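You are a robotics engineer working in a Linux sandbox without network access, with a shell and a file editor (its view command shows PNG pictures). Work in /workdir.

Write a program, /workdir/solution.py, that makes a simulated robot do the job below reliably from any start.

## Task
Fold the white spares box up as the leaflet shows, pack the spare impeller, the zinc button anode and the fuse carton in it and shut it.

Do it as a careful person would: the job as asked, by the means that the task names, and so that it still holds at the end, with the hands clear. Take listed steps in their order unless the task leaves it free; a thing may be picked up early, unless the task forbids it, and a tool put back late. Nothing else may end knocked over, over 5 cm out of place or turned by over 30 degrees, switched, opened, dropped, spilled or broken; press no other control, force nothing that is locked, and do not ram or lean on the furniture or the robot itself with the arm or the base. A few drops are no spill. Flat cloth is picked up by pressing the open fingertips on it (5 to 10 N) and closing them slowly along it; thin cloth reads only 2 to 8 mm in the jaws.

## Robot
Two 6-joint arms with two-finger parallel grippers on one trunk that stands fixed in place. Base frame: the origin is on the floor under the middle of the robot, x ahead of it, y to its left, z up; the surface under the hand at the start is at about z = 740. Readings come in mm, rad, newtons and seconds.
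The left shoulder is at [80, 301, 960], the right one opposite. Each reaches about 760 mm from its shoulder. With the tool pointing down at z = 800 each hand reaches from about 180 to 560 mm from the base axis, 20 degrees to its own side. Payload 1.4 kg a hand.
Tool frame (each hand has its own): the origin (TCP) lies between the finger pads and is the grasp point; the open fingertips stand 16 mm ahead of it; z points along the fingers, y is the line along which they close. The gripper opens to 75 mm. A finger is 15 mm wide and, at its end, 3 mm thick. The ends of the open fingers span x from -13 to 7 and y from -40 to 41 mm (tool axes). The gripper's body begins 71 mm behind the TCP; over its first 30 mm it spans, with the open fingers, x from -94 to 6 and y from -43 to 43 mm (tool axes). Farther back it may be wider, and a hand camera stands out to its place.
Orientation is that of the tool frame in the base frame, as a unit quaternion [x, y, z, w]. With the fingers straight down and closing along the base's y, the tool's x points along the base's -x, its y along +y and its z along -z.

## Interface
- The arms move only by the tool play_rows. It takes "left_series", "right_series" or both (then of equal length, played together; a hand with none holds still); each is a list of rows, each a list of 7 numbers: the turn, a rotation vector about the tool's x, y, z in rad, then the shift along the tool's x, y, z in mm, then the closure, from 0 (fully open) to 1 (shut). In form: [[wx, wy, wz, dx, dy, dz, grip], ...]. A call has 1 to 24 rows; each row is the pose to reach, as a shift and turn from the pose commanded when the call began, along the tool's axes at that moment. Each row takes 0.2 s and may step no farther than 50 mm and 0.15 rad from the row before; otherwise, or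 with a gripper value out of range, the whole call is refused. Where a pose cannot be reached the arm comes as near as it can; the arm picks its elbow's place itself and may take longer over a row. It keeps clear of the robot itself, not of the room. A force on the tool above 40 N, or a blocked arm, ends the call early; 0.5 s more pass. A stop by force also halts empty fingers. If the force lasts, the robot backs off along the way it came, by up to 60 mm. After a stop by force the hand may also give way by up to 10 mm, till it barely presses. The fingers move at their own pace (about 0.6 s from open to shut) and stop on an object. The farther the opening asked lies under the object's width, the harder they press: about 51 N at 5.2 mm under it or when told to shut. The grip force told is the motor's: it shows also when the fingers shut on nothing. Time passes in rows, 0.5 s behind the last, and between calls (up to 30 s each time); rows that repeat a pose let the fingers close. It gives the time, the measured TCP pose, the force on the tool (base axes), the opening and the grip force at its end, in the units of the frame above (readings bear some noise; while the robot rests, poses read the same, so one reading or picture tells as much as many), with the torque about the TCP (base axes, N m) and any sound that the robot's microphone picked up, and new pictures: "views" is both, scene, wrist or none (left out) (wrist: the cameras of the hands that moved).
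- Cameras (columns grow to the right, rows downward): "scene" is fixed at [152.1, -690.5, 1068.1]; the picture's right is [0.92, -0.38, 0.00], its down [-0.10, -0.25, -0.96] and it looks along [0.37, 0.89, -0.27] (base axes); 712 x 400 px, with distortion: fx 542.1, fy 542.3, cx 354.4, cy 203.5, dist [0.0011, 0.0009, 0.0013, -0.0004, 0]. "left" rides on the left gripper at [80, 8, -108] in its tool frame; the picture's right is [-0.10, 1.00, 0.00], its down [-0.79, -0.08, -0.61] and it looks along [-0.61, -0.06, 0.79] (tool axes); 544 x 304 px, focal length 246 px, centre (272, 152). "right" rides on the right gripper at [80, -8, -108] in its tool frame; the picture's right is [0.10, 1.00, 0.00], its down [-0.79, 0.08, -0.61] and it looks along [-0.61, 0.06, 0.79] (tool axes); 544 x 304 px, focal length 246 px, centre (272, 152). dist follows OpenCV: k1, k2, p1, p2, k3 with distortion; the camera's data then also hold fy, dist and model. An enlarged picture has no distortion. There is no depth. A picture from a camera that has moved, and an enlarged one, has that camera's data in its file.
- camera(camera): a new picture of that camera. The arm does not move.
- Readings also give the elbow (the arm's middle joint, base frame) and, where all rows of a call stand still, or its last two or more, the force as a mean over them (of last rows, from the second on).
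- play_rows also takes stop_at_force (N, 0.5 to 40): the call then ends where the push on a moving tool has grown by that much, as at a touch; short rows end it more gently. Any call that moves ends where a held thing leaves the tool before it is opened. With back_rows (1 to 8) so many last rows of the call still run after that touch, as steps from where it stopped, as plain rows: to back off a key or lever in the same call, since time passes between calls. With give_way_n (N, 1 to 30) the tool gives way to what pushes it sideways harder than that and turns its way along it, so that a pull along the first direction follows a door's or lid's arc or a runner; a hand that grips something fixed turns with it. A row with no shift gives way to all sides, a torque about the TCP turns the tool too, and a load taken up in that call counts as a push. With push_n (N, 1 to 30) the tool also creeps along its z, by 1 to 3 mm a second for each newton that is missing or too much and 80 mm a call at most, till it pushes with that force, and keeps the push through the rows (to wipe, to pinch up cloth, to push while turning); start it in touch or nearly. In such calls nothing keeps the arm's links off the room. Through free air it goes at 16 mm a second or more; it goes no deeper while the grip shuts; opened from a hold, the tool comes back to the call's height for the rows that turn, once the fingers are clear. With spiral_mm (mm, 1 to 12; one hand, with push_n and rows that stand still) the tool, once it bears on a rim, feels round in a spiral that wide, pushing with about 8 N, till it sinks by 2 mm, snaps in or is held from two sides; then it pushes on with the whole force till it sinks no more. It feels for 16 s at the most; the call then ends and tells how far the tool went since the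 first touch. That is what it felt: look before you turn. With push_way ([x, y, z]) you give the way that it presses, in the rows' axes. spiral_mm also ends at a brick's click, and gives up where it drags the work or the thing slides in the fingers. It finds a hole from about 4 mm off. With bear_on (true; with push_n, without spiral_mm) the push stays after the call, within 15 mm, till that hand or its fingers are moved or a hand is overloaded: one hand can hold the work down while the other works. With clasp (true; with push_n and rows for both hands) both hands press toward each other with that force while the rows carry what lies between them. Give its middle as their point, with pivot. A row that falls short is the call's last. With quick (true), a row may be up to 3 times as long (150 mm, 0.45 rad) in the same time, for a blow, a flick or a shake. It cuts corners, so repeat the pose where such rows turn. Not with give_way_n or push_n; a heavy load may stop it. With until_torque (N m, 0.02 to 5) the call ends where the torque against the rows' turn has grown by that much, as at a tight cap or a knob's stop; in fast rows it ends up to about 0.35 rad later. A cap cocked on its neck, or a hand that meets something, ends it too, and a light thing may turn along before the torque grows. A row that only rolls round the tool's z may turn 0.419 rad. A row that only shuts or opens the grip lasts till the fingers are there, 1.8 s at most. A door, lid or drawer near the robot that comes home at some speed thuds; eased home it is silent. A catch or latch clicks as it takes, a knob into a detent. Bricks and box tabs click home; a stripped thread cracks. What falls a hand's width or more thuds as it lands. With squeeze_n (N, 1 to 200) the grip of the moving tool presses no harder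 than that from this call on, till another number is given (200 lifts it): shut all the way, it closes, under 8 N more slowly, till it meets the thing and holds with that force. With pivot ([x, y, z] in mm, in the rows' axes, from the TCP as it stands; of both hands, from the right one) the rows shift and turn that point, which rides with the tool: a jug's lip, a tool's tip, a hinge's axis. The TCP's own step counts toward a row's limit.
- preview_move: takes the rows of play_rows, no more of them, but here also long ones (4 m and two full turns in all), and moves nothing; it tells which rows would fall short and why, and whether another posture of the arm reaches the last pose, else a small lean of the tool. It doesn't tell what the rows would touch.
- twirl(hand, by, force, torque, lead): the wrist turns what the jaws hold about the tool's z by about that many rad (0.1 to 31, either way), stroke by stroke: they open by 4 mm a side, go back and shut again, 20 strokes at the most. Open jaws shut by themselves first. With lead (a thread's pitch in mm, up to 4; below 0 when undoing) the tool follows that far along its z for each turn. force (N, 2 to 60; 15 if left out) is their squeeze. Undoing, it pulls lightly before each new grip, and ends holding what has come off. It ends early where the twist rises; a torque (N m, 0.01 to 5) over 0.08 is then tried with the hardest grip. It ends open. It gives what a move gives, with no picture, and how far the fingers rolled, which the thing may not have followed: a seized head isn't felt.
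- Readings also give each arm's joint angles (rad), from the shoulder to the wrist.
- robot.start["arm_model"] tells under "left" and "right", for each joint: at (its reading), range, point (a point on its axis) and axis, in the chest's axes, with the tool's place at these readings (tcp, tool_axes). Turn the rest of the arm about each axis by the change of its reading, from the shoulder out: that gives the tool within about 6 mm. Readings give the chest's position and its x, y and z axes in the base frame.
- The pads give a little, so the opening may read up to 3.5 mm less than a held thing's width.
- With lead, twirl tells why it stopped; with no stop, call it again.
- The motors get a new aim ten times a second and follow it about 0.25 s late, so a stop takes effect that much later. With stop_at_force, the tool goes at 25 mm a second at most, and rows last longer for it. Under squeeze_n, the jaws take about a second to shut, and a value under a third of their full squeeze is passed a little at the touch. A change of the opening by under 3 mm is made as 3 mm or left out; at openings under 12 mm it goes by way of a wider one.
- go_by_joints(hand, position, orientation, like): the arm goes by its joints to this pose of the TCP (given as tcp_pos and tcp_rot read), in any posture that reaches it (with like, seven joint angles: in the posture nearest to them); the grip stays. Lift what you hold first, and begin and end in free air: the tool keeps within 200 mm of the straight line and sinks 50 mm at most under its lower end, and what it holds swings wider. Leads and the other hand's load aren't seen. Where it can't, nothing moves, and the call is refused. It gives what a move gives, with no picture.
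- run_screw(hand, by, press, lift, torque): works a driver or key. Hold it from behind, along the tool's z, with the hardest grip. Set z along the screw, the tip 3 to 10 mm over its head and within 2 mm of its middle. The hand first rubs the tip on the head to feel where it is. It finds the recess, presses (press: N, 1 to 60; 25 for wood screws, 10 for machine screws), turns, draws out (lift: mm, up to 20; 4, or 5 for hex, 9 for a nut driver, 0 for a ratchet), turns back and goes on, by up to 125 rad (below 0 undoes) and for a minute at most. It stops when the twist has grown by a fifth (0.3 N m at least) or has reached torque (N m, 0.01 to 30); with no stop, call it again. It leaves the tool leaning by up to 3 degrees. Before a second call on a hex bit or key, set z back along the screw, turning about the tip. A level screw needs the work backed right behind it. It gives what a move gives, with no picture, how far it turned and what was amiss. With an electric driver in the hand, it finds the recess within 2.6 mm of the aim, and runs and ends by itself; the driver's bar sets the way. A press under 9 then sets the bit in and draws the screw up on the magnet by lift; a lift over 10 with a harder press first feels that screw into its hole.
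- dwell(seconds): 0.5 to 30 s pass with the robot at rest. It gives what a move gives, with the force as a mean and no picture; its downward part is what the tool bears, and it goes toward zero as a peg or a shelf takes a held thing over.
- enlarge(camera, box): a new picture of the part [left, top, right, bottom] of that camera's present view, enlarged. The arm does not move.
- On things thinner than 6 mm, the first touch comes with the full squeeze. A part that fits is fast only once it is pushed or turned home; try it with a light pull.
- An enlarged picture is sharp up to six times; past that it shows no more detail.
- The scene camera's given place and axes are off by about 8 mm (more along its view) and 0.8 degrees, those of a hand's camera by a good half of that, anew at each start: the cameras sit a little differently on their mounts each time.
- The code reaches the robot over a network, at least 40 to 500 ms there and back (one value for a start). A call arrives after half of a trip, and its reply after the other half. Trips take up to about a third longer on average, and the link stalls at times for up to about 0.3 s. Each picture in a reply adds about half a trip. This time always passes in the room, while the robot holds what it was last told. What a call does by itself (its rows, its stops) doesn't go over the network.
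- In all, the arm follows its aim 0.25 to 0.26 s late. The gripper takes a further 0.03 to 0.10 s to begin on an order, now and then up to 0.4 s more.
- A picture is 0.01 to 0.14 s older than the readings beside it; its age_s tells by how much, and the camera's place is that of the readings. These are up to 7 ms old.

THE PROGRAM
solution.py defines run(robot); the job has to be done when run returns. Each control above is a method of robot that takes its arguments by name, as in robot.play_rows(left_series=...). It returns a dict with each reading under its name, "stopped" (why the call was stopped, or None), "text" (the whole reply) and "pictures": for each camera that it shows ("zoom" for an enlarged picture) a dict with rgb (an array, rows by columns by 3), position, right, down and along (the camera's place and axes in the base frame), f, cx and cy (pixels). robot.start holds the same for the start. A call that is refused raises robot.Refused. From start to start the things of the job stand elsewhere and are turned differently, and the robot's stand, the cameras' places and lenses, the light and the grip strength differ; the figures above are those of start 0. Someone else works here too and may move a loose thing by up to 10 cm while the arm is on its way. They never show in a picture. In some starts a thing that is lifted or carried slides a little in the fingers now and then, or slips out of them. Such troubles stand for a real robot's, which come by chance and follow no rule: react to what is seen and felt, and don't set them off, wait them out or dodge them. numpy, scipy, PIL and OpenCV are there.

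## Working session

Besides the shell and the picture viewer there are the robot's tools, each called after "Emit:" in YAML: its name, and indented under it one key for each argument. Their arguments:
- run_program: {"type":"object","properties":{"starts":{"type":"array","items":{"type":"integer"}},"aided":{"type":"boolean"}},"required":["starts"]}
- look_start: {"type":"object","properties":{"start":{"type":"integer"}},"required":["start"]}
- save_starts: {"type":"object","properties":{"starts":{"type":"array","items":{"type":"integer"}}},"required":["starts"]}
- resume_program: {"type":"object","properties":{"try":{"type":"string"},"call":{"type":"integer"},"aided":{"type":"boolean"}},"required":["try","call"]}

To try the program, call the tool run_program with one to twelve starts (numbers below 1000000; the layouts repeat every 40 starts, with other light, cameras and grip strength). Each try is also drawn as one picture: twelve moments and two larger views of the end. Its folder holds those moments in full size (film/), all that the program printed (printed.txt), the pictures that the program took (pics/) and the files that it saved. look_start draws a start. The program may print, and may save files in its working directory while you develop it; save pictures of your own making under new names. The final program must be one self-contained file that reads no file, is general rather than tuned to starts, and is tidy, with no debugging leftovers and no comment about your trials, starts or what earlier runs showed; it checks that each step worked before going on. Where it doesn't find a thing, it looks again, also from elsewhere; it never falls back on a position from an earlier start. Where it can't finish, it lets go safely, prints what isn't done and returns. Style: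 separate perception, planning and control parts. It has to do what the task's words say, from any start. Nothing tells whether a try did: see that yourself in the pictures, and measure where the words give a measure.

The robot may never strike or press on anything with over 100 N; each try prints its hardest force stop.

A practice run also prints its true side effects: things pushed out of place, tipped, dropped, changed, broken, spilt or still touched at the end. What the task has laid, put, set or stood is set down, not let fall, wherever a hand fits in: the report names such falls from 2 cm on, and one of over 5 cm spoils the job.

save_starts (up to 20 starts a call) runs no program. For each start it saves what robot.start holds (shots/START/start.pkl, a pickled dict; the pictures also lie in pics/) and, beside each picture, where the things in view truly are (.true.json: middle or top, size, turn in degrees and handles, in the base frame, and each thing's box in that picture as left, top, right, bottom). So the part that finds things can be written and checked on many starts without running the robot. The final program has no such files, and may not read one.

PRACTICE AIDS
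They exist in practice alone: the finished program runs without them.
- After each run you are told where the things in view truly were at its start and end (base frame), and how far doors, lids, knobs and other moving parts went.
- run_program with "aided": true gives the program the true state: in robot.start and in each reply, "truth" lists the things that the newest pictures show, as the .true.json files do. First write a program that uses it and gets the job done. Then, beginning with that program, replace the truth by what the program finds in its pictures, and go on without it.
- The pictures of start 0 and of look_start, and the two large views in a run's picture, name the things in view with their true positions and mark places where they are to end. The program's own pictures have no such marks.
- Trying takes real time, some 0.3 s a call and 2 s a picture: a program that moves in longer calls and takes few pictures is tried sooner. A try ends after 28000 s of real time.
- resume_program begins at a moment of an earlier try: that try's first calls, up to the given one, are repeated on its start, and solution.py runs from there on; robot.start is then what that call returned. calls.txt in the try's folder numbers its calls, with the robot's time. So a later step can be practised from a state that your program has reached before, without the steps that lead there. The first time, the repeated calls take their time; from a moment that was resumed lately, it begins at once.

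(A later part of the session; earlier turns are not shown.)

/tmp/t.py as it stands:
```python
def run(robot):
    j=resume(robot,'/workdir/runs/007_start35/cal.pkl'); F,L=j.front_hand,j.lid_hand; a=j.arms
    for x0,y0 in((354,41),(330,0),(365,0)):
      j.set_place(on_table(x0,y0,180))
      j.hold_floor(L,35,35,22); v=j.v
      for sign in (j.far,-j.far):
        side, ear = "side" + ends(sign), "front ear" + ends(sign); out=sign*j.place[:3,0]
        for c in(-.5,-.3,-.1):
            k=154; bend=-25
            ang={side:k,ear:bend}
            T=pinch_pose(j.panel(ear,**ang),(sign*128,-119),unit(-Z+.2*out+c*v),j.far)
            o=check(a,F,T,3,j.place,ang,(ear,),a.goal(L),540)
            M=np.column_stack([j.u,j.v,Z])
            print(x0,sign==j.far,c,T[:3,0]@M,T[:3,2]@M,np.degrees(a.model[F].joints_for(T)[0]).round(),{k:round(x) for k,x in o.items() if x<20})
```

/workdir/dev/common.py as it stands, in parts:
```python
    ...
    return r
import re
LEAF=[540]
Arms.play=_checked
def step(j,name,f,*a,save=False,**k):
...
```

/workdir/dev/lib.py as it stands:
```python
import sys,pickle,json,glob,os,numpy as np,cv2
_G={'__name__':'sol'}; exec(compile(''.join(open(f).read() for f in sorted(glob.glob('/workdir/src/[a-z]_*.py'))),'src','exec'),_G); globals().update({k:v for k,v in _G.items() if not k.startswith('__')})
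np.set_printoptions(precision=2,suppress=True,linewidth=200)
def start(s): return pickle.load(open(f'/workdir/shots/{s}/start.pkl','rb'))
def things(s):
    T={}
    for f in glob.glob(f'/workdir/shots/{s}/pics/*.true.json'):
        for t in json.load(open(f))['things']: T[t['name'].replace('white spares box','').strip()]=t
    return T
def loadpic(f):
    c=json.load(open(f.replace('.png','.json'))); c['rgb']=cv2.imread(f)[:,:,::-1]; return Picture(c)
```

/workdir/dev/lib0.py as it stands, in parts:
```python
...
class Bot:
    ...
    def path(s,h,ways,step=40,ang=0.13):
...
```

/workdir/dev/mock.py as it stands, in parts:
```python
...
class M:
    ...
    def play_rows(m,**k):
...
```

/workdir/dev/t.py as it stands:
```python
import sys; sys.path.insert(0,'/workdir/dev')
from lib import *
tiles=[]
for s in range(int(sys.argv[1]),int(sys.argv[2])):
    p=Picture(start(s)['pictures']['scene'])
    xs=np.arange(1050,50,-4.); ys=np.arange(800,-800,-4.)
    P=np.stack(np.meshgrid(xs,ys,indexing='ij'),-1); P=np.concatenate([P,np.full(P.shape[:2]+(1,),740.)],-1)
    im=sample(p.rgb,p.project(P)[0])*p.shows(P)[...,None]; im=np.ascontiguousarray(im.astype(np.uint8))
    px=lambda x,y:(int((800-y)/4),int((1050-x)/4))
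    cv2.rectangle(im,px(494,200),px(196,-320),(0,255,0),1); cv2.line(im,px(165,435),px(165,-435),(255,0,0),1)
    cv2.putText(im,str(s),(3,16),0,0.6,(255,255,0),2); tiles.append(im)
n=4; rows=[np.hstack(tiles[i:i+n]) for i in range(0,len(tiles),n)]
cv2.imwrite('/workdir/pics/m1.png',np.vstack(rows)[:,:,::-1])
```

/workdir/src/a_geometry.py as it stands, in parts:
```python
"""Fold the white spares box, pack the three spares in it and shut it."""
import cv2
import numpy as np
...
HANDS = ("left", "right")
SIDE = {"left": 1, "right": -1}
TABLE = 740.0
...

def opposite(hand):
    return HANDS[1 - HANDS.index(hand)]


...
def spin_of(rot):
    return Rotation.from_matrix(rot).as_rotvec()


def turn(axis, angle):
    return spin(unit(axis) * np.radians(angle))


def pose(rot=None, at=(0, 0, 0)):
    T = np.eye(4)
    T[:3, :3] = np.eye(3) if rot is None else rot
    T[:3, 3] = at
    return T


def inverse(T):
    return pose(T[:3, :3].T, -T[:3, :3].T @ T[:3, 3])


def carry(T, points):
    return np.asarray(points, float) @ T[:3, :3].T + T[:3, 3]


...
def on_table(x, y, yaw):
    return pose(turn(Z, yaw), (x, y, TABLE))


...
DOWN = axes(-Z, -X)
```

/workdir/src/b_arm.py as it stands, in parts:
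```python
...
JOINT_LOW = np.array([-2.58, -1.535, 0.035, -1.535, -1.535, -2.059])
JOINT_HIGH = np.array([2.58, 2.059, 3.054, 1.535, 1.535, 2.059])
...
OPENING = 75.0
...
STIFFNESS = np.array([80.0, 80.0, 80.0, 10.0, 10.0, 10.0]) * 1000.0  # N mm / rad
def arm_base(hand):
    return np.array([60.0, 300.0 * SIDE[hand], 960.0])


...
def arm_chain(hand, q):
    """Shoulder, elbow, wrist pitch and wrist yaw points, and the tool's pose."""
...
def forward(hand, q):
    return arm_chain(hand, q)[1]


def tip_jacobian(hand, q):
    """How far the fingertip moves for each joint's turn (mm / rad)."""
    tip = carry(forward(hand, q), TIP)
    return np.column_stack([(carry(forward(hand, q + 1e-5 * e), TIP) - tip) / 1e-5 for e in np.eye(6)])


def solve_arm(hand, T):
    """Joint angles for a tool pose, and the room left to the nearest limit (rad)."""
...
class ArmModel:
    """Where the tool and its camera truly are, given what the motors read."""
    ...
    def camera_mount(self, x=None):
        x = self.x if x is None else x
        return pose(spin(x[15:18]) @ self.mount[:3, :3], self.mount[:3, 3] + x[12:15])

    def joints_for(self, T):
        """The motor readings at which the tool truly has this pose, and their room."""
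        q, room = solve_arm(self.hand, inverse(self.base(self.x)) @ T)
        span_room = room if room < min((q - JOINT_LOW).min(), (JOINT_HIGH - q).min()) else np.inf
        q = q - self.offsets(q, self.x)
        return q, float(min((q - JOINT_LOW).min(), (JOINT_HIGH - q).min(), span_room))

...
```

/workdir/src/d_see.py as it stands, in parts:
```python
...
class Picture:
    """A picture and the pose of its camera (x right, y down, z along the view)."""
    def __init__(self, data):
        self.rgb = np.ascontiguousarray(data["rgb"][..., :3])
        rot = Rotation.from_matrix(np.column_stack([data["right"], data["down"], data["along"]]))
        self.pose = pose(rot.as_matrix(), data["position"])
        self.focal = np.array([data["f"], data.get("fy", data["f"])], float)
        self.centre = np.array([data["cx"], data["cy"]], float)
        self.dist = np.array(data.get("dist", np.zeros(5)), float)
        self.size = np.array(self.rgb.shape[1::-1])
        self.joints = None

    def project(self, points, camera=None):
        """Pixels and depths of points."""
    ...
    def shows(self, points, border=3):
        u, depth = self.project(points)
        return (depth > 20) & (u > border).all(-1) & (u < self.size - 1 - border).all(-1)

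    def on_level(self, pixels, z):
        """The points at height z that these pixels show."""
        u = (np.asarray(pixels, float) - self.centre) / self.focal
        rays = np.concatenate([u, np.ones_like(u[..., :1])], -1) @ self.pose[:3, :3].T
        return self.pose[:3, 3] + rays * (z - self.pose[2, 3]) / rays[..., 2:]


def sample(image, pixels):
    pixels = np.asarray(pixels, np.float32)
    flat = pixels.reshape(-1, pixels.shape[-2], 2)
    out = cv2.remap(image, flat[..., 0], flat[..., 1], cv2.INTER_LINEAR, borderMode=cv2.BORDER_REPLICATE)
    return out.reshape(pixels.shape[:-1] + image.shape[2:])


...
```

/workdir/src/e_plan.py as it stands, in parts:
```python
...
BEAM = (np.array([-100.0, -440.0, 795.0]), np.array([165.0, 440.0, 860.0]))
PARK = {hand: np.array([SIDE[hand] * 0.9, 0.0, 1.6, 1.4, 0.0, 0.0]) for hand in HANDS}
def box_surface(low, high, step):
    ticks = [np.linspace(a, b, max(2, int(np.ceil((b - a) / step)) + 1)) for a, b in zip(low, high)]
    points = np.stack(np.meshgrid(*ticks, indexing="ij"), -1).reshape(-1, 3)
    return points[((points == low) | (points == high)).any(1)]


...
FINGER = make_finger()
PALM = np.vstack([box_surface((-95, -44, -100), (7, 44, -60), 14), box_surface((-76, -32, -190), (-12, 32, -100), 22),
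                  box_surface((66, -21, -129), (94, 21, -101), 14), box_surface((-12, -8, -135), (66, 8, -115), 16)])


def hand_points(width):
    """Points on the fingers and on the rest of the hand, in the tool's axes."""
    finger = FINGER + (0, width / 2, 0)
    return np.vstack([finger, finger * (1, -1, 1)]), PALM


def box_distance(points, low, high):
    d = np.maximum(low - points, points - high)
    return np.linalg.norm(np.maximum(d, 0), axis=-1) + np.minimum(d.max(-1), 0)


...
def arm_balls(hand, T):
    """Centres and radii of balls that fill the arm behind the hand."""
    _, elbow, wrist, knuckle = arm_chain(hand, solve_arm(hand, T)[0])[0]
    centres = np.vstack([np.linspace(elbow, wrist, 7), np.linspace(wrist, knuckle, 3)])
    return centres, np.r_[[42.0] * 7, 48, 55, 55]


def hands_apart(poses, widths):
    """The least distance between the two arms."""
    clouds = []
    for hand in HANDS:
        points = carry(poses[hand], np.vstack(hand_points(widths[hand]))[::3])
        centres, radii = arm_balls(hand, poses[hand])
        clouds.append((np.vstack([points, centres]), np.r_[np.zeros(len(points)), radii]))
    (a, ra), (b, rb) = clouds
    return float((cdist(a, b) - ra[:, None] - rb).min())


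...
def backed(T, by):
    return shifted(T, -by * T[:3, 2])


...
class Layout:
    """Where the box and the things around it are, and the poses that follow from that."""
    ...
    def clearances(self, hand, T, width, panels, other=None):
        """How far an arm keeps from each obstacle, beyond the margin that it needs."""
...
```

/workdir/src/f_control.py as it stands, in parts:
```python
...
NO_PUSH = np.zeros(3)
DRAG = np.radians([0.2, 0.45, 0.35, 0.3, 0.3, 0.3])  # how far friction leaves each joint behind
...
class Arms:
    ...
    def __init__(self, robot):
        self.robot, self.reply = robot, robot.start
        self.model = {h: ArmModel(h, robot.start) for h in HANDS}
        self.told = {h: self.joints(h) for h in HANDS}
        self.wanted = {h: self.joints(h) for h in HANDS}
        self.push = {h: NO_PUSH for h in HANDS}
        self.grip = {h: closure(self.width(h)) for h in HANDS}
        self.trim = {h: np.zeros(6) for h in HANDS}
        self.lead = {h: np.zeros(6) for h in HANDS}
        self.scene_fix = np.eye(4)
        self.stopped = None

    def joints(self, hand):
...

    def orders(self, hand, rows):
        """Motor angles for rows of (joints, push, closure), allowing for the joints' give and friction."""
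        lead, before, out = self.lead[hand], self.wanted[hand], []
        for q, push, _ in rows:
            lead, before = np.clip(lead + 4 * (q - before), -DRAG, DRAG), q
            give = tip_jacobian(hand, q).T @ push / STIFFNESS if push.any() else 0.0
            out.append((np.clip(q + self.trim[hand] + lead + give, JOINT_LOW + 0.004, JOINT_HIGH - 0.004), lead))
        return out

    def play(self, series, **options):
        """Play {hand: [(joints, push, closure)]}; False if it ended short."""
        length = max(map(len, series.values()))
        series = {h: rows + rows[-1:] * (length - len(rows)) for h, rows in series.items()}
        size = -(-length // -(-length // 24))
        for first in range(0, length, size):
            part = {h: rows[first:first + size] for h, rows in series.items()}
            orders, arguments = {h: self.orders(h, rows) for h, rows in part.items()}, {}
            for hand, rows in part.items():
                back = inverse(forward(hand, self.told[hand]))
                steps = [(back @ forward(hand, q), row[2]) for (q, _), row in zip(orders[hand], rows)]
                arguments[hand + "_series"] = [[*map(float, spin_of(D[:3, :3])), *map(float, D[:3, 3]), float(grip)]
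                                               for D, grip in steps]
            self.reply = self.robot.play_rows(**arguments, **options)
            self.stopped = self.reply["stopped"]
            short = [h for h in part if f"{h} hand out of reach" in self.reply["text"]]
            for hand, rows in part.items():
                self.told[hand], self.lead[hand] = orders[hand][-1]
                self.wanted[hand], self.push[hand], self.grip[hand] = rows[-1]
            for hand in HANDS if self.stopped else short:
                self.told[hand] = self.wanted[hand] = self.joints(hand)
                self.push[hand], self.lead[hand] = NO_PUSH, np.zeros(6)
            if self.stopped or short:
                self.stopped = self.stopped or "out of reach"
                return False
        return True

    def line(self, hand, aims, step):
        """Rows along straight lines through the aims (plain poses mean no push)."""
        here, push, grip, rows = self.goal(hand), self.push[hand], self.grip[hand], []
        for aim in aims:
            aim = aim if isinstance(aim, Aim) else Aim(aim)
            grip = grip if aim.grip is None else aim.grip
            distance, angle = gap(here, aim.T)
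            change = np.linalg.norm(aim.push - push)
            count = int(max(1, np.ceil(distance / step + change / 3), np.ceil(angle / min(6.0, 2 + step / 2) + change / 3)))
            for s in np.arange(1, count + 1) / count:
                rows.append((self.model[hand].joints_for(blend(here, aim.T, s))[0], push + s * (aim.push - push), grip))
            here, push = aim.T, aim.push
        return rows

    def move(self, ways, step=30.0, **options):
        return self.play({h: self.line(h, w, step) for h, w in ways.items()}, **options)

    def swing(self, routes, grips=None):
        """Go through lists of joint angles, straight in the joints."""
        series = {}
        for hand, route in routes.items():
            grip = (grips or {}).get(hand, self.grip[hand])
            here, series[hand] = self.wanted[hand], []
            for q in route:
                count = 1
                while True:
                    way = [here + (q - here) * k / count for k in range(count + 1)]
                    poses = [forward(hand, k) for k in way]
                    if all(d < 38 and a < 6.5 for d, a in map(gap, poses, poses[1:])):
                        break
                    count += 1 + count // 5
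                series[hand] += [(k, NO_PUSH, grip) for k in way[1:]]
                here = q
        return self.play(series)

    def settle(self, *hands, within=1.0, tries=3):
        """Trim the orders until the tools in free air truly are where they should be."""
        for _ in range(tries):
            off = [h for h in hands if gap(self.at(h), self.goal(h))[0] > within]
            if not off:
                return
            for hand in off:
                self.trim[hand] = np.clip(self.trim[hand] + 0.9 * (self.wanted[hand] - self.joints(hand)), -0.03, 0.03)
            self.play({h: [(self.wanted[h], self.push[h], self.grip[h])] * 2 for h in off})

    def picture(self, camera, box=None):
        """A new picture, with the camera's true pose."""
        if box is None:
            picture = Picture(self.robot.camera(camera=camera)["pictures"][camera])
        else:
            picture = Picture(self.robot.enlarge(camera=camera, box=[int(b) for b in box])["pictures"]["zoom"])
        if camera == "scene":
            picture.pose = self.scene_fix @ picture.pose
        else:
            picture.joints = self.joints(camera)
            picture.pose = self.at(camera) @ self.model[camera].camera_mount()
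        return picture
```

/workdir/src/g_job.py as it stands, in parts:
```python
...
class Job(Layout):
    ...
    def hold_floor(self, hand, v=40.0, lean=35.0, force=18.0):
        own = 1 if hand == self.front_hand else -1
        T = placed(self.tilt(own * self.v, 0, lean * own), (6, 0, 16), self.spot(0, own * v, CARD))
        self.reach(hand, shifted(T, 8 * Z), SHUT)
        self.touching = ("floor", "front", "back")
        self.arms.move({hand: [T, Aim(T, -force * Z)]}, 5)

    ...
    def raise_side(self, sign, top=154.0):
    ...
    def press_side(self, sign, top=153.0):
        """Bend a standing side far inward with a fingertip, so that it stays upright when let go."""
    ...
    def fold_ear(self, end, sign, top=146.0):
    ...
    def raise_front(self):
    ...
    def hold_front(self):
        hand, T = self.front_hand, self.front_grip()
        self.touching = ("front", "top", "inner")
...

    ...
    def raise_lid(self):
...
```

View /workdir/pics/m1.png

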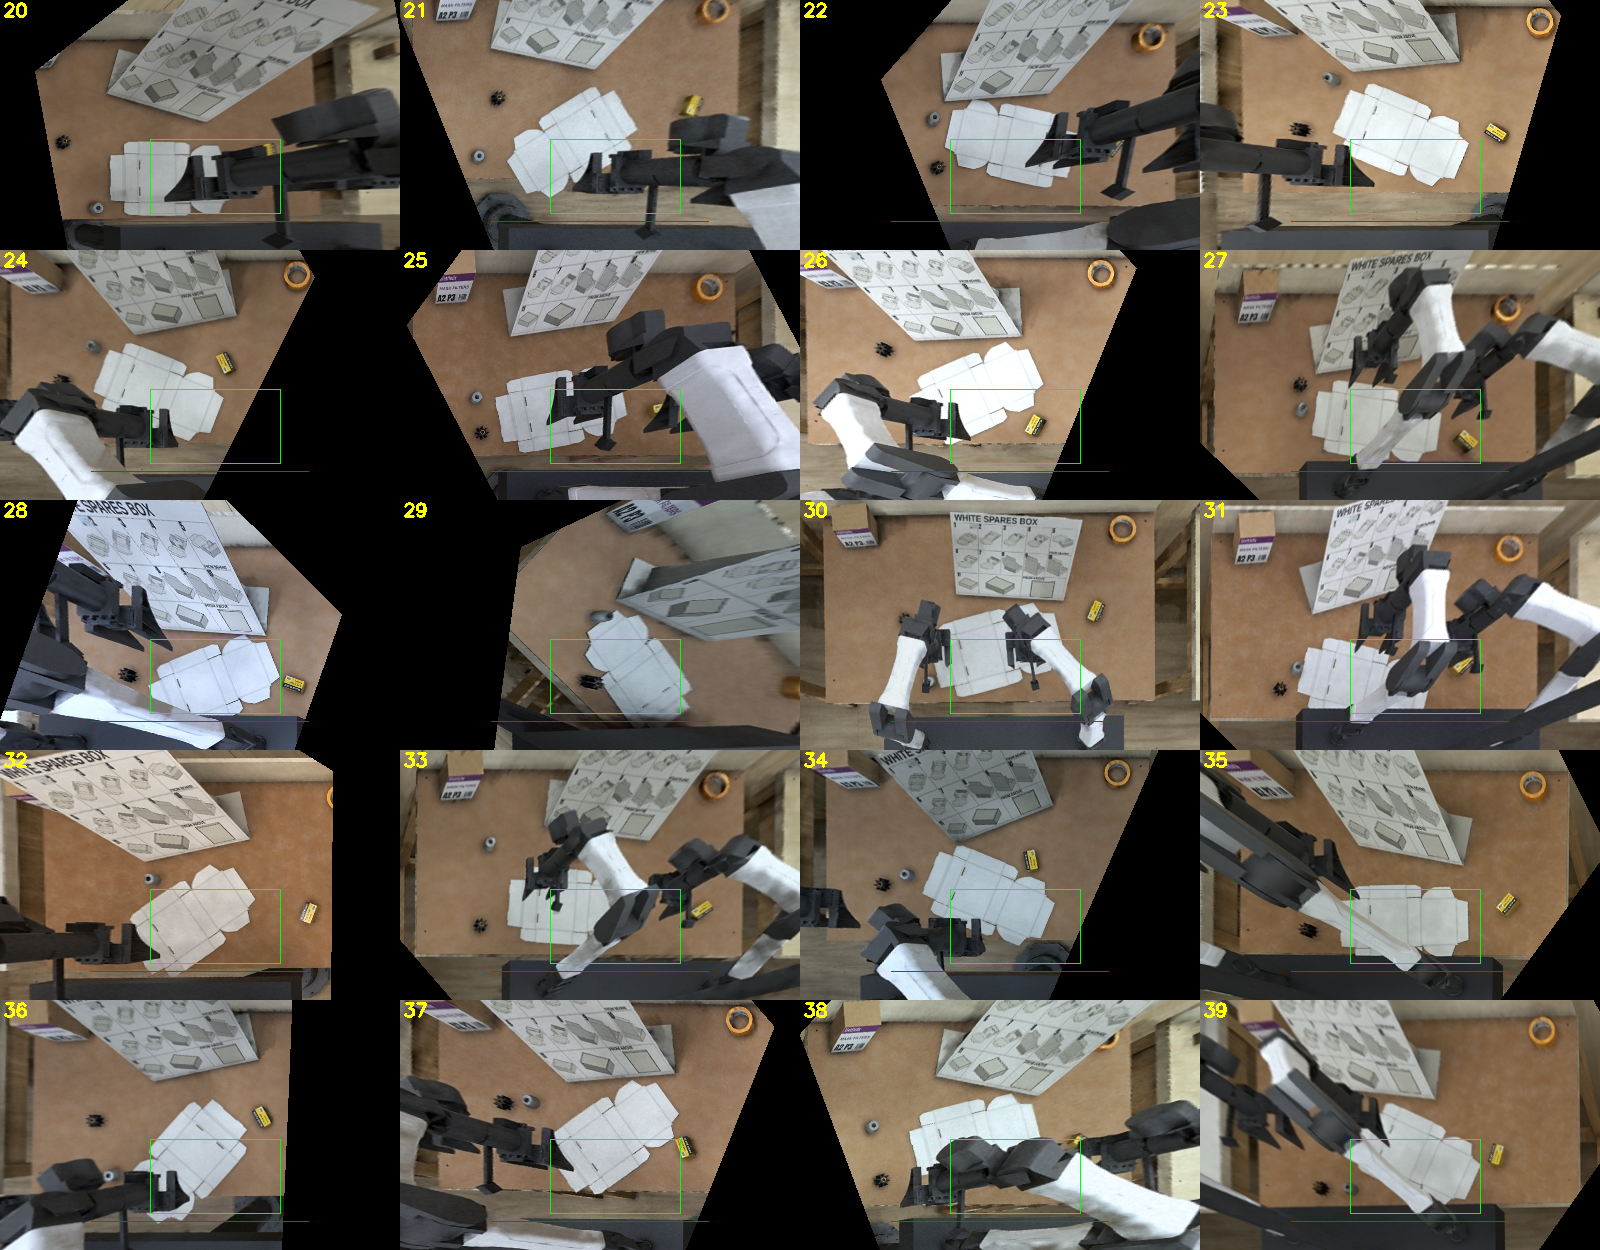

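```bash
cd /workdir && python3 dev/t.py 0 20
```

```text
(no output)
```

View /workdir/pics/m1.png

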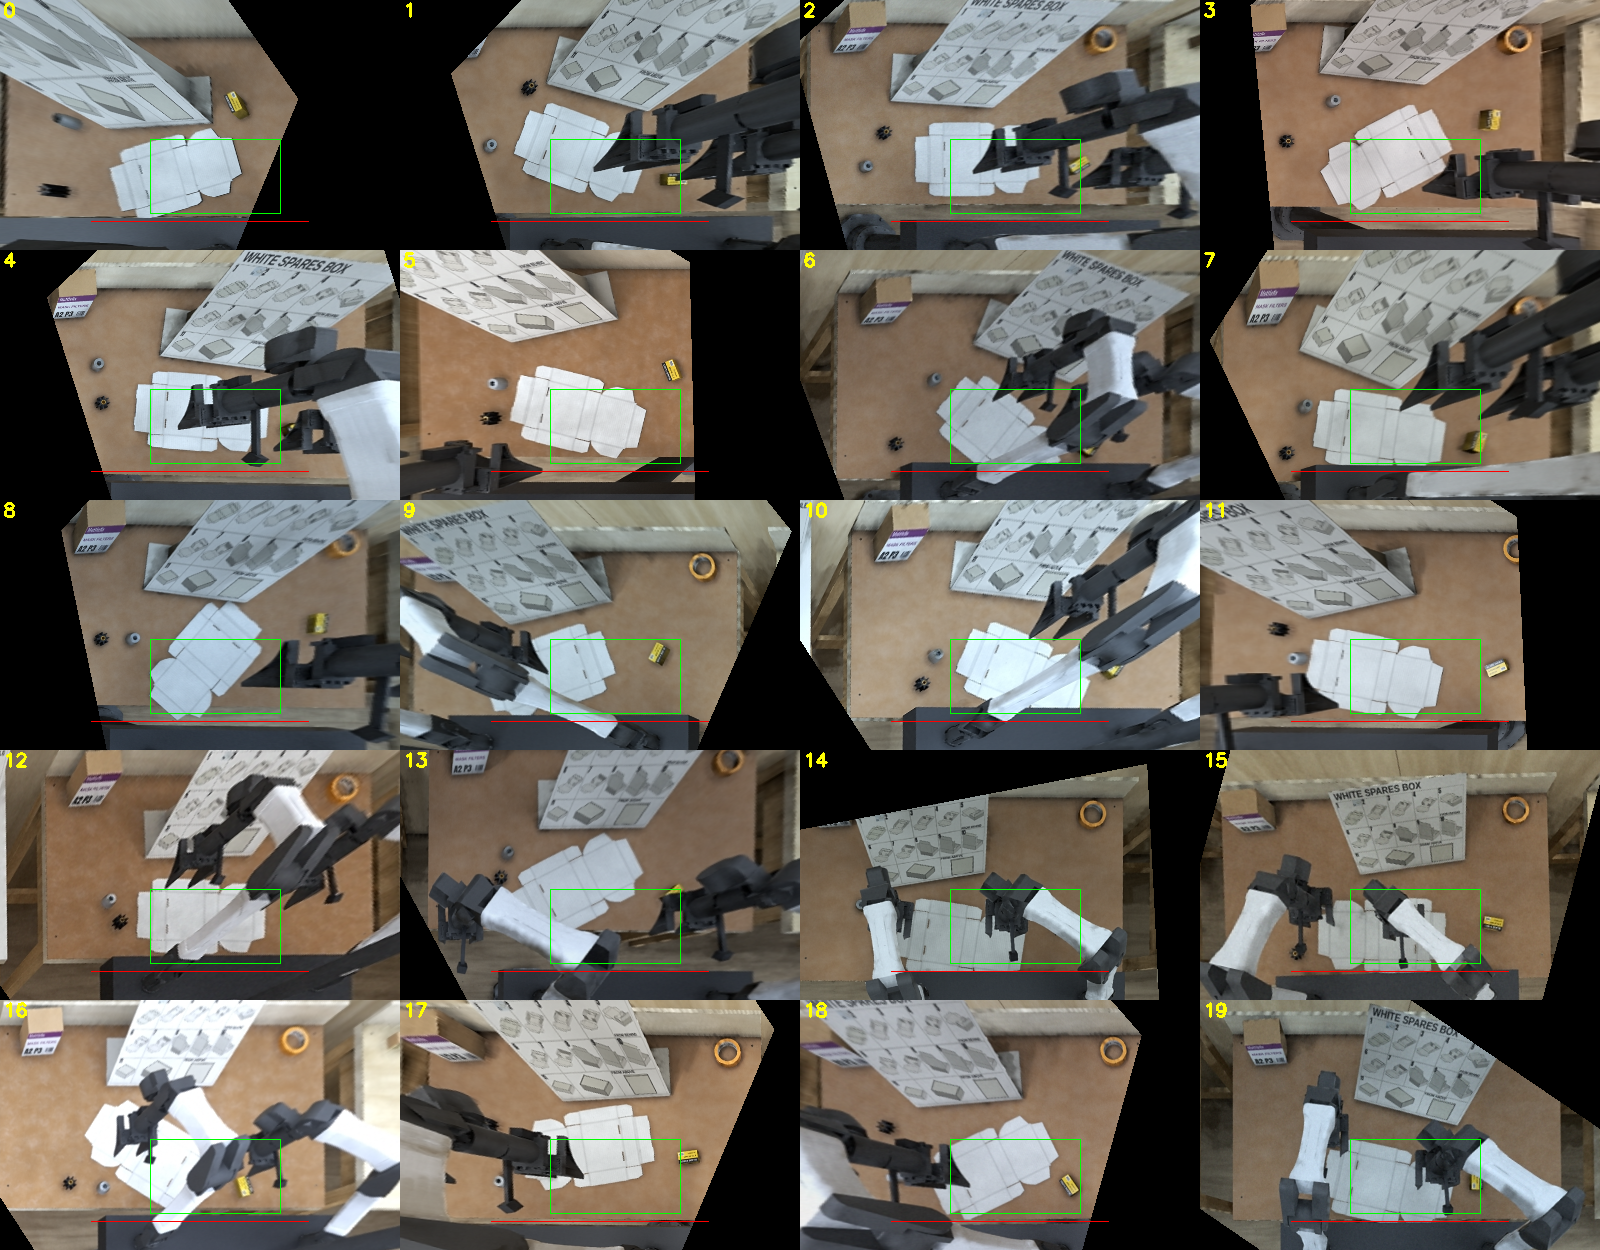

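```bash
cd /workdir
cat > dev/feas.py <<'EOF'
import sys; sys.path.insert(0,'/workdir/dev')
from lib import *
import lib
G=lib._G
class Rec:
    def __init__(s): s.ways=[]; s.model={h:ArmModel(h,start(35)) for h in HANDS}; s.robot=s; s.last={}
    def dwell(s,**k): pass
    def move(s,ways,*a,**k):
        for h,w in ways.items():
            for A in w:
                T=A.T if isinstance(A,Aim) else A; s.ways.append((h,T)); s.last[h]=T
    def goal(s,h): return s.last[h]
class J(Job):
    def note(s,*a): pass
    def reach(s,h,T,grip,by=25): s.arms.move({h:[backed(T,by),T]})
R=Rec()
def score(x0,y0,yaw,f,ang={}):
    R.ways=[]; j=J(R,on_table(x0,y0,yaw),ang); f(j); room=9; beam=999; far=0
    for h,T in R.ways:
        q,r=solve_arm(h,T); room=min(room,r); p=carry(T,np.vstack(hand_points(40))); c,rad=arm_balls(h,T)
        beam=min(beam,box_distance(p,*BEAM).min(),(box_distance(c,*BEAM)-rad).min()); far=max(far,(p[:,0]-.577*(p[:,2]-740)).max()-x0)
    return room*100,beam,far
S={'side+':88,'side-':88}
steps={'hold35':(lambda j:j.hold_floor(j.lid_hand,35),{}),'far side':(lambda j:j.raise_side(j.far),{}),'near side':(lambda j:j.raise_side(-j.far),{}),'pressF':(lambda j:j.press_side(j.far),S),'pressN':(lambda j:j.press_side(-j.far),S),
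'fearF':(lambda j:j.fold_ear('front',j.far),S),'fearN':(lambda j:j.fold_ear('front',-j.far),S),'bearF':(lambda j:j.fold_ear('back',j.far),S),'bearN':(lambda j:j.fold_ear('back',-j.far),S),
'front':(lambda j:j.raise_front(),S),'holdfront':(lambda j:j.hold_front(),S),'lid':(lambda j:j.raise_lid(),S)}
if __name__=='__main__':
  for n,(f,ang) in steps.items():
    print(n,'far extent',round(score(360,50,180,f,ang)[2]))
    for x0 in(325,345,375,405,440): print('   ',x0,'  '.join('%4.0f/%3.0f'%score(x0,y0,180,f,ang)[:2] for y0 in(-60,0,60,120,180,240)))
EOF
python3 dev/feas.py
```

```text
hold35 far extent 21
    325   72/116    83/116    99/116   115/116   107/116    58/116
    345   81/135    91/135   106/135   113/135    95/135    47/135
    375   94/164   102/164   107/164   111/164    75/164    29/157
    405   91/193   101/193   105/193    95/192    55/184    11/136
    440   88/227    99/225   101/217    68/204    29/174   -13/ 97
far side far extent 155
    325   20/  9     5/  4    -2/  2     7/  7    -6/ 20   -39/ 31
    345   26/ 25    14/ 20     9/ 17    18/ 21    -3/ 34   -32/ 48
    375   35/ 50    26/ 46    23/ 44    20/ 47     0/ 57   -25/ 74
    405   13/ 77    35/ 73    34/ 72    20/ 75     3/ 83   -19/ 97
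    440  -19/110     2/107    16/106    20/108     5/115   -14/126
near side far extent 29
    325  -43/ -4   -19/ -4    13/ -4    16/ -4    19/ -4     7/ -2
    345  -36/  6   -13/  6    19/  6    23/  6    13/  6     1/  6
    375  -28/ 33    -6/ 33    21/ 33    13/ 33     4/ 33    -8/ 33
    405  -21/ 62    -1/ 62    11/ 62     3/ 62    -6/ 62   -19/ 62
    440  -15/ 97     4/ 97    -2/ 97   -10/ 97   -20/ 97   -34/ 97
pressF far extent 117
    325   69/177    82/177    83/177    76/177    60/177    42/177
    345   53/197    76/197    77/197    75/197    59/197    43/197
    375   27/205    54/227    68/227    66/227    58/227    43/227
    405    2/166    27/213    46/234    55/245    51/250    44/250
    440  -29/153    -5/164    13/206    23/223    27/229    24/229
pressN far extent 0
    325   84/ -2    63/ -2    45/ -2    32/ -2    26/ -2    28/ -2
    345   88/ 18    68/ 18    51/ 18    38/ 18    33/ 18    34/ 18
    375   96/ 48    77/ 48    60/ 48    49/ 48    44/ 48    36/ 48
    405  106/ 78    86/ 78    71/ 78    60/ 78    56/ 78    38/ 78
    440  108/113    99/113    84/113    74/113    65/113    39/113
fearF far extent 108
    325   36/125    47/125    54/125    59/125    61/125    45/125
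    345   29/145    42/145    50/145    55/145    57/145    46/145
    375   12/174    32/174    42/174    47/174    50/174    46/174
    405  -12/147    16/203    31/203    38/203    42/203    42/203
    440  -41/150   -14/160     8/209    23/227    28/236    29/237
fearN far extent 0
    325    8/ 19    26/ 19    44/ 19    38/ 19    38/ 19    46/ 19
    345   14/ 38    31/ 38    51/ 38    45/ 38    46/ 38    53/ 38
    375   20/ 61    37/ 61    58/ 61    57/ 61    58/ 61    65/ 61
    405   26/ 88    42/ 88    61/ 88    70/ 88    70/ 88    76/ 88
    440   32/121    47/121    65/121    69/121    72/121    72/121
bearF far extent 108
    325   54/125    47/125    36/125    13/125   -29/117   -74/107
    345   50/145    42/145    29/145    -6/145   -42/119   -86/109
    375   42/174    32/174    12/174   -23/133   -63/122  -105/113
    405   31/203    16/203   -12/147   -46/136   -84/125  -125/116
    440    8/209   -14/160   -41/150   -73/139  -110/129  -149/119
bearN far extent 0
    325   44/ 19    26/ 19     8/ 19    -4/ 19   -13/ 19   -48/ 19
    345   51/ 38    31/ 38    14/ 38     1/ 38    -9/ 38   -55/ 38
    375   58/ 61    37/ 61    20/ 61     8/ 61   -15/ 61   -68/ 61
    405   61/ 88    42/ 88    26/ 88    14/ 88   -30/ 88   -81/ 88
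    440   65/121    47/121    32/121    -0/111   -48/102   -98/ 95
front far extent 60
    325   80/ 66    77/ 66    72/ 66    65/ 66    56/ 66    48/ 66
    345   77/ 86    74/ 86    69/ 86    62/ 86    55/ 86    46/ 86
    375   71/116    69/116    65/116    58/116    51/116    42/116
    405   63/146    63/146    59/146    53/146    45/146    36/146
    440   49/181    53/181    50/181    45/181    37/181    28/181
holdfront far extent 45
    325   58/ 69    67/ 69    73/ 69    76/ 69    78/ 69    79/ 69
    345   53/ 88    63/ 88    69/ 88    73/ 88    76/ 88    76/ 88
    375   46/118    57/118    64/118    68/118    71/118    71/118
    405   37/147    49/147    57/147    62/147    65/147    65/147
    440   11/182    38/182    47/182    53/182    56/182    57/182
lid far extent 65
    325   19/ 66    18/ 66     5/ 66   -28/ 66   -44/ 66   -91/ 66
    345   18/ 86    15/ 86    -1/ 86   -33/ 86   -55/ 86  -101/ 86
    375   15/116     8/116   -13/116   -31/116   -72/116  -117/116
    405    7/146    -1/146   -31/146   -49/146   -90/146  -134/146
    440   -9/177   -29/181   -36/181   -73/169  -112/159  -155/149
```

```bash
cd /workdir && grep -h '!!\|TEXT' runs/*/printed.txt | cut -c1-260 | sed 's/[0-9]\+/N/g' | sort | uniq -c | sort -rn | head -20; ls runs | head -20; cat dev/stiff.py; cat runs/007_start35/printed.txt | head -30 | cut -c1-220
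```

```text
      5 !! N stopped in row N (left hand): the held thing left the tool; the commanded pose is now the measured o []
      4 !! N out of reach ['left hand out of reach, approached as far as the arm can: row N (row N: the arm would meet the other arm; short by N.N mm and N.N rad)']
      1 !! N out of reach ["right hand out of reach, approached as far as the arm can: row N (row N: the arm would meet the robot's body; short by N.N mm and N.N rad)"]
      1   TEXT N right hand out of reach, approached as far as the arm can: row N (row N: the arm would meet the robot's body; short by N.N mm and N.N rad)
      1   TEXT N heard: click, click
003_start0
004_start14
005_start0
006_start15
006_start2
007_start35
008_start35
009_start35
010_start35
011_start35
012_start35
013_start35
014_start35
015_start35
016_start35
017_start35
018_start35
019_start35
020_start35
021_start35
import sys,pickle,numpy as np
G={'__name__':'sol'}; exec(open('/workdir/solution.py').read(),G); globals().update(G)
def jac(h,q):
    T=forward(h,q); J=[]
    for e in np.eye(6):
        U=forward(h,q+1e-5*e); J.append(np.r_[(U[:3,3]-T[:3,3])/1000,spin_of(U[:3,:3]@T[:3,:3].T)]/1e-5)
    return np.array(J).T
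np.set_printoptions(precision=2)
for f in sys.argv[1:]:
  L=pickle.load(open(f,'rb'))
  for l in L:
    for h in HANDS:
        r=l['reply']; q=joints_read(h,r); qc=solve_arm(h,l['aim'][h])[0]
        tau=jac(h,q).T@np.r_[r[h+'_wrist_force'],r[h+'_moment']]
        if h=='left' or l is L[3] or l is L[4] or l is L[-1]: print(l['call'],h[0],np.degrees(q-qc),tau)
[353.8  40.6 740. ] -178.77010062143705 box[354.0, 55.0, 741.0] -178.0 t0 
left 77 [4.8 4.3]
left 146 [6.2 0.9]
left 130 [3.5 0.8]
left 86 [3.3 0.8]
left 165 [1.9 0.3]
left 183 [2.5 0.5]
left 150 [2.8 0.2]
left 170 [1.5 0.3]
left 99 [1.9 0.3]
left 106 [1.2 0.2]
0.6342320744801786 [-0.2  1.3  0.6  0.4 -0.3 -1.2  0.8 -0.6 -0.1  0.2 -1.5 -0.4  0.1 -0.4  0.   0.1 -0.2 -0.6  0.8  0.4  1.5]
right 109 [15.6  2.2]
right 205 [1.9 0.5]
right 176 [2.7 1.1]
right 96 [3.7 0.7]
right 164 [1.1 0.4]
right 162 [2.4 0.1]
right 150 [1.7 0.4]
right 104 [1.1 0.7]
right 109 [2.6 0.3]
right 125 [0.2 0.4]
0.5747910488875685 [-0.4  0.8 -0.1  0.7 -0.2 -1.   0.4 -0.7 -0.1 -0.7 -0.8 -0.9  0.7  0.2  1.3 -1.2  0.7 -0.4  0.4  0.4  1.8]
DUMP cal 48
l tip[  0.  -38.2  16.2] e[-0.2  2.   3.3] a0.4 F[-0.7 -0.6  2.1] w0.0
l tip[  0.8 -39.8  12.2] e[ 0.2  0.7 -0.5] a0.5 F[ 0.5 -0.2  1.2] w0.0
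4 l tip[  1.2 -40.2   6. ] e[ 1.  -0.1 -0.9] a0.3 F[-0.4 -0.4  0.8] w0.0
0 l tip[  0.7 -40.8   4.9] e[ 0.5 -0.7  1.9] a0.3 F[ 1.  -0.6  2.6] w0.0
-3 l tip[  0.7 -40.8   4.9] e[ 0.5 -0.7  4.9] a0.3 F[ 2.1 -0.9  7.1] w0.0
-6 l tip[  0.9 -40.9   4.2] e[ 0.7 -0.7  7.3] a0.3 F[ 4.2 -1.   9. ] w0.0
```

```bash
cd /workdir && grep -h '!!\|TEXT' runs/*/printed.txt | cut -c1-260; grep -n "out of reach\|stopped" runs/*/calls.txt | head; head -5 runs/045_start35/calls.txt; ls runs/045_start35/pics | head -5; cat runs/045_start35/pics/549_left.json
```

```text
!! 95 out of reach ['left hand out of reach, approached as far as the arm can: row 2 (row 2: the arm would meet the other arm; short by 2.0 mm and 0.087 rad)']
!! 97 out of reach ['left hand out of reach, approached as far as the arm can: row 1 (row 1: the arm would meet the other arm; short by 7.0 mm and 0.017 rad)']
!! 99 out of reach ['left hand out of reach, approached as far as the arm can: row 1 (row 1: the arm would meet the other arm; short by 6.0 mm and 0.035 rad)']
!! 101 out of reach ['left hand out of reach, approached as far as the arm can: row 1 (row 1: the arm would meet the other arm; short by 9.0 mm and 0.105 rad)']
!! 191 stopped in row 4 (left hand): the held thing left the tool; the commanded pose is now the measured o []
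!! 193 stopped in row 7 (left hand): the held thing left the tool; the commanded pose is now the measured o []
!! 187 stopped in row 4 (left hand): the held thing left the tool; the commanded pose is now the measured o []
!! 191 stopped in row 3 (left hand): the held thing left the tool; the commanded pose is now the measured o []
!! 197 stopped in row 3 (left hand): the held thing left the tool; the commanded pose is now the measured o []
  TEXT 288 heard: click, click
  TEXT 323 right hand out of reach, approached as far as the arm can: row 10 (row 10: the arm would meet the robot's body; short by 3.0 mm and 0.035 rad)
!! 323 out of reach ["right hand out of reach, approached as far as the arm can: row 10 (row 10: the arm would meet the robot's body; short by 3.0 mm and 0.035 rad)"]
1 3.5 s play_rows
2 3.7 s camera
3 4.6 s camera
4 10.3 s play_rows
5 10.5 s camera
542_scene.json
542_scene.png
543_scene.json
543_scene.png
548_scene.json
{"position": [375.7, 289.4, 877.7], "right": [0.9876, -0.1163, 0.105], "down": [-0.1317, -0.2537, 0.9583], "along": [-0.0848, -0.9602, -0.2659], "f": 246.4, "cx": 272.0, "cy": 152.0, "age_s": 0.041}
```

```bash
cd /workdir && mkdir -p old && cp -r src old/src_v1 && python3 - <<'EOF'
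import re
p='src/f_control.py'; s=open(p).read()
a=s.index('    def orders(self'); b=s.index('    def line(self')
s=s[:a]+'''    def orders(self, hand, rows):
        """Rows of [joints, push, closure, motor angles, lead], allowing for the joints' give and friction."""
        lead, before = self.lead[hand], self.wanted[hand]
        out = [(before, self.push[hand], self.grip[hand], self.told[hand], lead)]
        for q, push, grip in rows:
            lead, before = np.clip(lead + 4 * (q - before), -DRAG, DRAG), q
            give = tip_jacobian(hand, q).T @ push / STIFFNESS if push.any() else 0.0
            out.append((q, push, grip, np.clip(q + self.trim[hand] + lead + give, JOINT_LOW + 0.004, JOINT_HIGH - 0.004), lead))
        return out

    def in_steps(self, series):
        """The orders for the hands, with rows put in wherever a step would be too long."""
        length = max(map(len, series.values()))
        orders = {h: self.orders(h, rows + rows[-1:] * (length - len(rows))) for h, rows in series.items()}
        out = {h: [] for h in orders}
        for i in range(length):
            for count in range(1, 200):
                parts = {h: [[a + (b - a) * k / count for a, b in zip(*rows[i:i + 2])] for k in range(count + 1)]
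                         for h, rows in orders.items()}
                poses = [[forward(h, row[3]) for row in part] for h, part in parts.items()]
                if all(d < 40 and a < 7 for way in poses for d, a in map(gap, way, way[1:])):
                    break
            for hand, part in parts.items():
                out[hand] += [(*row[:2], orders[hand][i + 1][2], *row[3:]) for row in part[1:]]
        return out

    def send(self, orders, options):
        arguments = {}
        for hand, rows in orders.items():
            back = inverse(forward(hand, self.told[hand]))
            steps = [(back @ forward(hand, row[3]), row[2]) for row in rows]
            arguments[hand + "_series"] = [[*map(float, spin_of(D[:3, :3])), *map(float, D[:3, 3]), float(grip)] for D, grip in steps]
        self.reply = self.robot.play_rows(**arguments, **options)
        self.clicks += sum(line.count("click") for line in self.reply["text"].split("\\n") if line.startswith("heard"))
        for hand, rows in orders.items():
            self.wanted[hand], self.push[hand], self.grip[hand], self.told[hand], self.lead[hand] = rows[-1]

    def take_up(self, hand):
        """Go on from where the hand has truly got to."""
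        self.told[hand] = self.wanted[hand] = self.joints(hand)
        self.push[hand], self.lead[hand] = NO_PUSH, np.zeros(6)

    def play(self, series, **options):
        """Play {hand: [(joints, push, closure)]}."""
        orders = self.in_steps(series)
        length = len(next(iter(orders.values())))
        size = -(-length // -(-length // 24))
        self.send({h: rows[:size] for h, rows in orders.items()}, options)
        stopped, done = self.reply["stopped"], size
        left = {h: [row[:3] for row in rows] for h, rows in orders.items()}
        if stopped:
            row = re.search(r"row (\\d+)", stopped)
            done = int(row.group(1)) if row else size
            for hand in HANDS:
                left.setdefault(hand, [(self.wanted[hand], self.push[hand], self.grip[hand])] * length)
                self.take_up(hand)
            if "left the tool" not in stopped:
                raise Hitch(stopped)
            if done >= length:
                left, done = {h: rows[-1:] for h, rows in left.items()}, 0
        for hand in orders:
            if re.search(rf"{hand} hand out of reach[^(]*\\b{size}\\b", self.reply["text"]) and not stopped:
                self.told[hand] = self.joints(hand) + self.told[hand] - self.wanted[hand]
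                self.wanted[hand] = self.joints(hand)
        if done < length:
            self.play({h: rows[done:] for h, rows in left.items()}, **options)

'''+s[b:]
a=s.index('    def swing(self'); b=s.index('    def settle(self')
s=s[:a]+'''    def swing(self, hand, route, grip):
        """Go through a list of joint angles, straight in the joints."""
        self.play({hand: [(q, NO_PUSH, grip) for q in route]})

    def wait(self, seconds):
        self.reply = self.robot.dwell(seconds=seconds)

'''+s[b:]
a=s.index('    def picture(self')
s=s[:a]+'''    def picture(self, camera):
        """A new picture, with the camera's true pose and with the robot itself masked."""
        self.reply = self.robot.camera(camera=camera)
        picture = Picture(self.reply["pictures"][camera])
        if camera == "scene":
            picture.pose = self.scene_fix @ picture.pose
        else:
            picture.joints = self.joints(camera)
            picture.pose = self.at(camera) @ self.model[camera].camera_mount()
        picture.hide(robot_hulls({h: (self.at(h), self.width(h)) for h in HANDS}, camera))
        return picture


'''
s=s.replace("        self.stopped = None\n","        self.clicks = 0\n").replace("        return self.play({h: self.line","        self.play({h: self.line")
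open(p,'w').write(s)
p='src/a_geometry.py'; s=open(p).read()
s=s.replace('import cv2','import re\n\nimport cv2',1).replace('''

def opposite''','''

class Hitch(Exception):
    """A try at a step went wrong; the step may be tried again."""


def opposite''',1)
open(p,'w').write(s)
p='src/d_see.py'; s=open(p).read()
s=s.replace("        self.joints = None\n","        self.joints, self.hidden = None, np.zeros(self.rgb.shape[:2], np.uint8)\n")
s=s.replace('''    def on_level(''','''    def outline(self, points):
        """The outline in the picture of the convex body with these points, as far as it is before the camera."""
        u, depth = self.project(points)
        u = np.clip(u[depth > 15], -3000, 3000)
        return cv2.convexHull(u.astype(np.int32)) if len(u) > 2 else None

    def hide(self, hulls):
        mask = np.zeros_like(self.hidden)
        for outline in map(self.outline, hulls):
            if outline is not None:
                cv2.fillConvexPoly(mask, outline, 1)
        self.hidden = cv2.dilate(mask, np.ones((7, 7), np.uint8))

    def clear(self, points):
        """Which of the points are in the picture and not behind the robot."""
        return self.shows(points) & (sample(self.hidden, self.project(points)[0]) == 0)

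    def on_level(''')
open(p,'w').write(s)
p='src/e_plan.py'; s=open(p).read()
s=s.replace('''PALM = np.vstack([box_surface((-95, -44, -100), (7, 44, -60), 14), box_surface((-76, -32, -190), (-12, 32, -100), 22),
                  box_surface((66, -21, -129), (94, 21, -101), 14), box_surface((-12, -8, -135), (66, 8, -115), 16)])
''','''PALM_PARTS = [box_surface((-95, -44, -100), (7, 44, -60), 14), box_surface((-76, -32, -190), (-12, 32, -100), 22),
              box_surface((66, -21, -129), (94, 21, -101), 14), box_surface((-12, -8, -135), (66, 8, -115), 16)]
PALM = np.vstack(PALM_PARTS)
''')
s=s.replace('''def hands_apart(''','''def robot_hulls(hands, camera):
    """Point sets whose hulls cover what a camera can see of the robot."""
    ball = box_surface((-1, -1, -1), (1, 1, 1), 1)
    ball /= np.linalg.norm(ball, axis=1)[:, None]
    hulls = [box_surface(*BEAM, 40)]
    for hand, (T, width) in hands.items():
        finger = FINGER + (0, width / 2, 0)
        parts = [part * (1, side, 1) for side in (1, -1) for part in (finger[finger[:, 2] >= -10], finger[finger[:, 2] <= -10])]
        hulls += [carry(T, part) for part in parts + PALM_PARTS[:1 if hand == camera else 4]]
        if hand != camera:
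            joints = [arm_base(hand) - 100 * Z, *arm_chain(hand, solve_arm(hand, T)[0])[0]]
            hulls += [np.vstack([a + 55 * ball, b + 55 * ball]) for a, b in zip(joints, joints[1:])]
    return hulls


def hands_apart(''')
s+='''
    def blank_views(self, model, seed):
        """Joint angles, varied in every joint, from which the hand's camera looks at the flat blank."""
        chance, other = np.random.default_rng(seed), opposite(model.hand)
        parked = forward(other, PARK[other]), OPENING
        for _ in range(6000):
            at = carry(self.place, chance.uniform((-90, -170, 70), (70, 270, 160)))
            azimuth = np.degrees(np.arctan2(*(at - arm_base(model.hand))[1::-1]))
            pitch, lean, roll = chance.uniform((-50, -35, -100), (20, 35, 100))
            T = pose(turn(Z, azimuth) @ turn(Y, pitch) @ turn(X, lean) @ turn(Z, roll) @ DOWN, at)
            camera = T @ model.mount
            if camera[2, 2] > -0.6 or camera[2, 3] < TABLE + 150:
                continue
            x, y, _ = carry(inverse(self.place), camera[:3, 3] + camera[:3, 2] * (TABLE - camera[2, 3]) / camera[2, 2])
            q, room = model.joints_for(T)
            if abs(x) < 90 and -110 < y < 240 and room > 0.12:
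                if min(self.clearances(model.hand, T, OPENING, {}, parked).values()) > 35:
                    yield q

    def survey_views(self, model):
        """Joint angles from which the hand's camera looks down on its side of the table."""
        for azimuth, shoulder, pitch in ((0.75, 0.0, -62), (0.0, 0.1, -65), (-0.7, 0.1, -65)):
            elbow = 1.45 - shoulder
            yield np.array([SIDE[model.hand] * azimuth, shoulder, elbow, np.pi / 2 - np.radians(pitch) - shoulder - elbow, 0.0, 0.0])
'''
open(p,'w').write(s)
EOF
cat > dev/t.py <<'EOF'
import sys; sys.path.insert(0,'/workdir/dev')
from lib import *
m=ArmModel('left',start(35)); L=Layout(on_table(400,0,180))
for q in list(L.survey_views(m))+[PARK['left']]:
    T=forward('left',q); C=T@m.mount; print(q,T[:3,3],C[:3,3],C[:3,2],C[:3,3]+C[:3,2]*(740-C[2,3])/C[2,2])
EOF
python3 dev/t.py
```

```text
[0.75 0.   1.45 1.2  0.   0.  ] [ 301.42  524.9  1080.26] [ 208.12  446.59 1138.28] [ 0.71  0.58 -0.41] [ 893.34 1004.15  740.  ]
[0.   0.1  1.35 1.26 0.   0.  ] [ 404.02  300.   1075.39] [ 285.57  306.3  1139.7 ] [ 0.89 -0.06 -0.46] [1059.43  253.06  740.  ]
[-0.7   0.1   1.35  1.26  0.    0.  ] [ 323.12   78.38 1075.39] [ 236.59  159.5  1139.7 ] [ 0.64 -0.62 -0.46] [ 794.17 -379.75  740.  ]
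[0.9 0.  1.6 1.4 0.  0. ] [ 219.75  501.31 1032.72] [ 155.98  431.08 1128.66] [ 0.49  0.52 -0.7 ] [431.08 722.93 740.  ]
```

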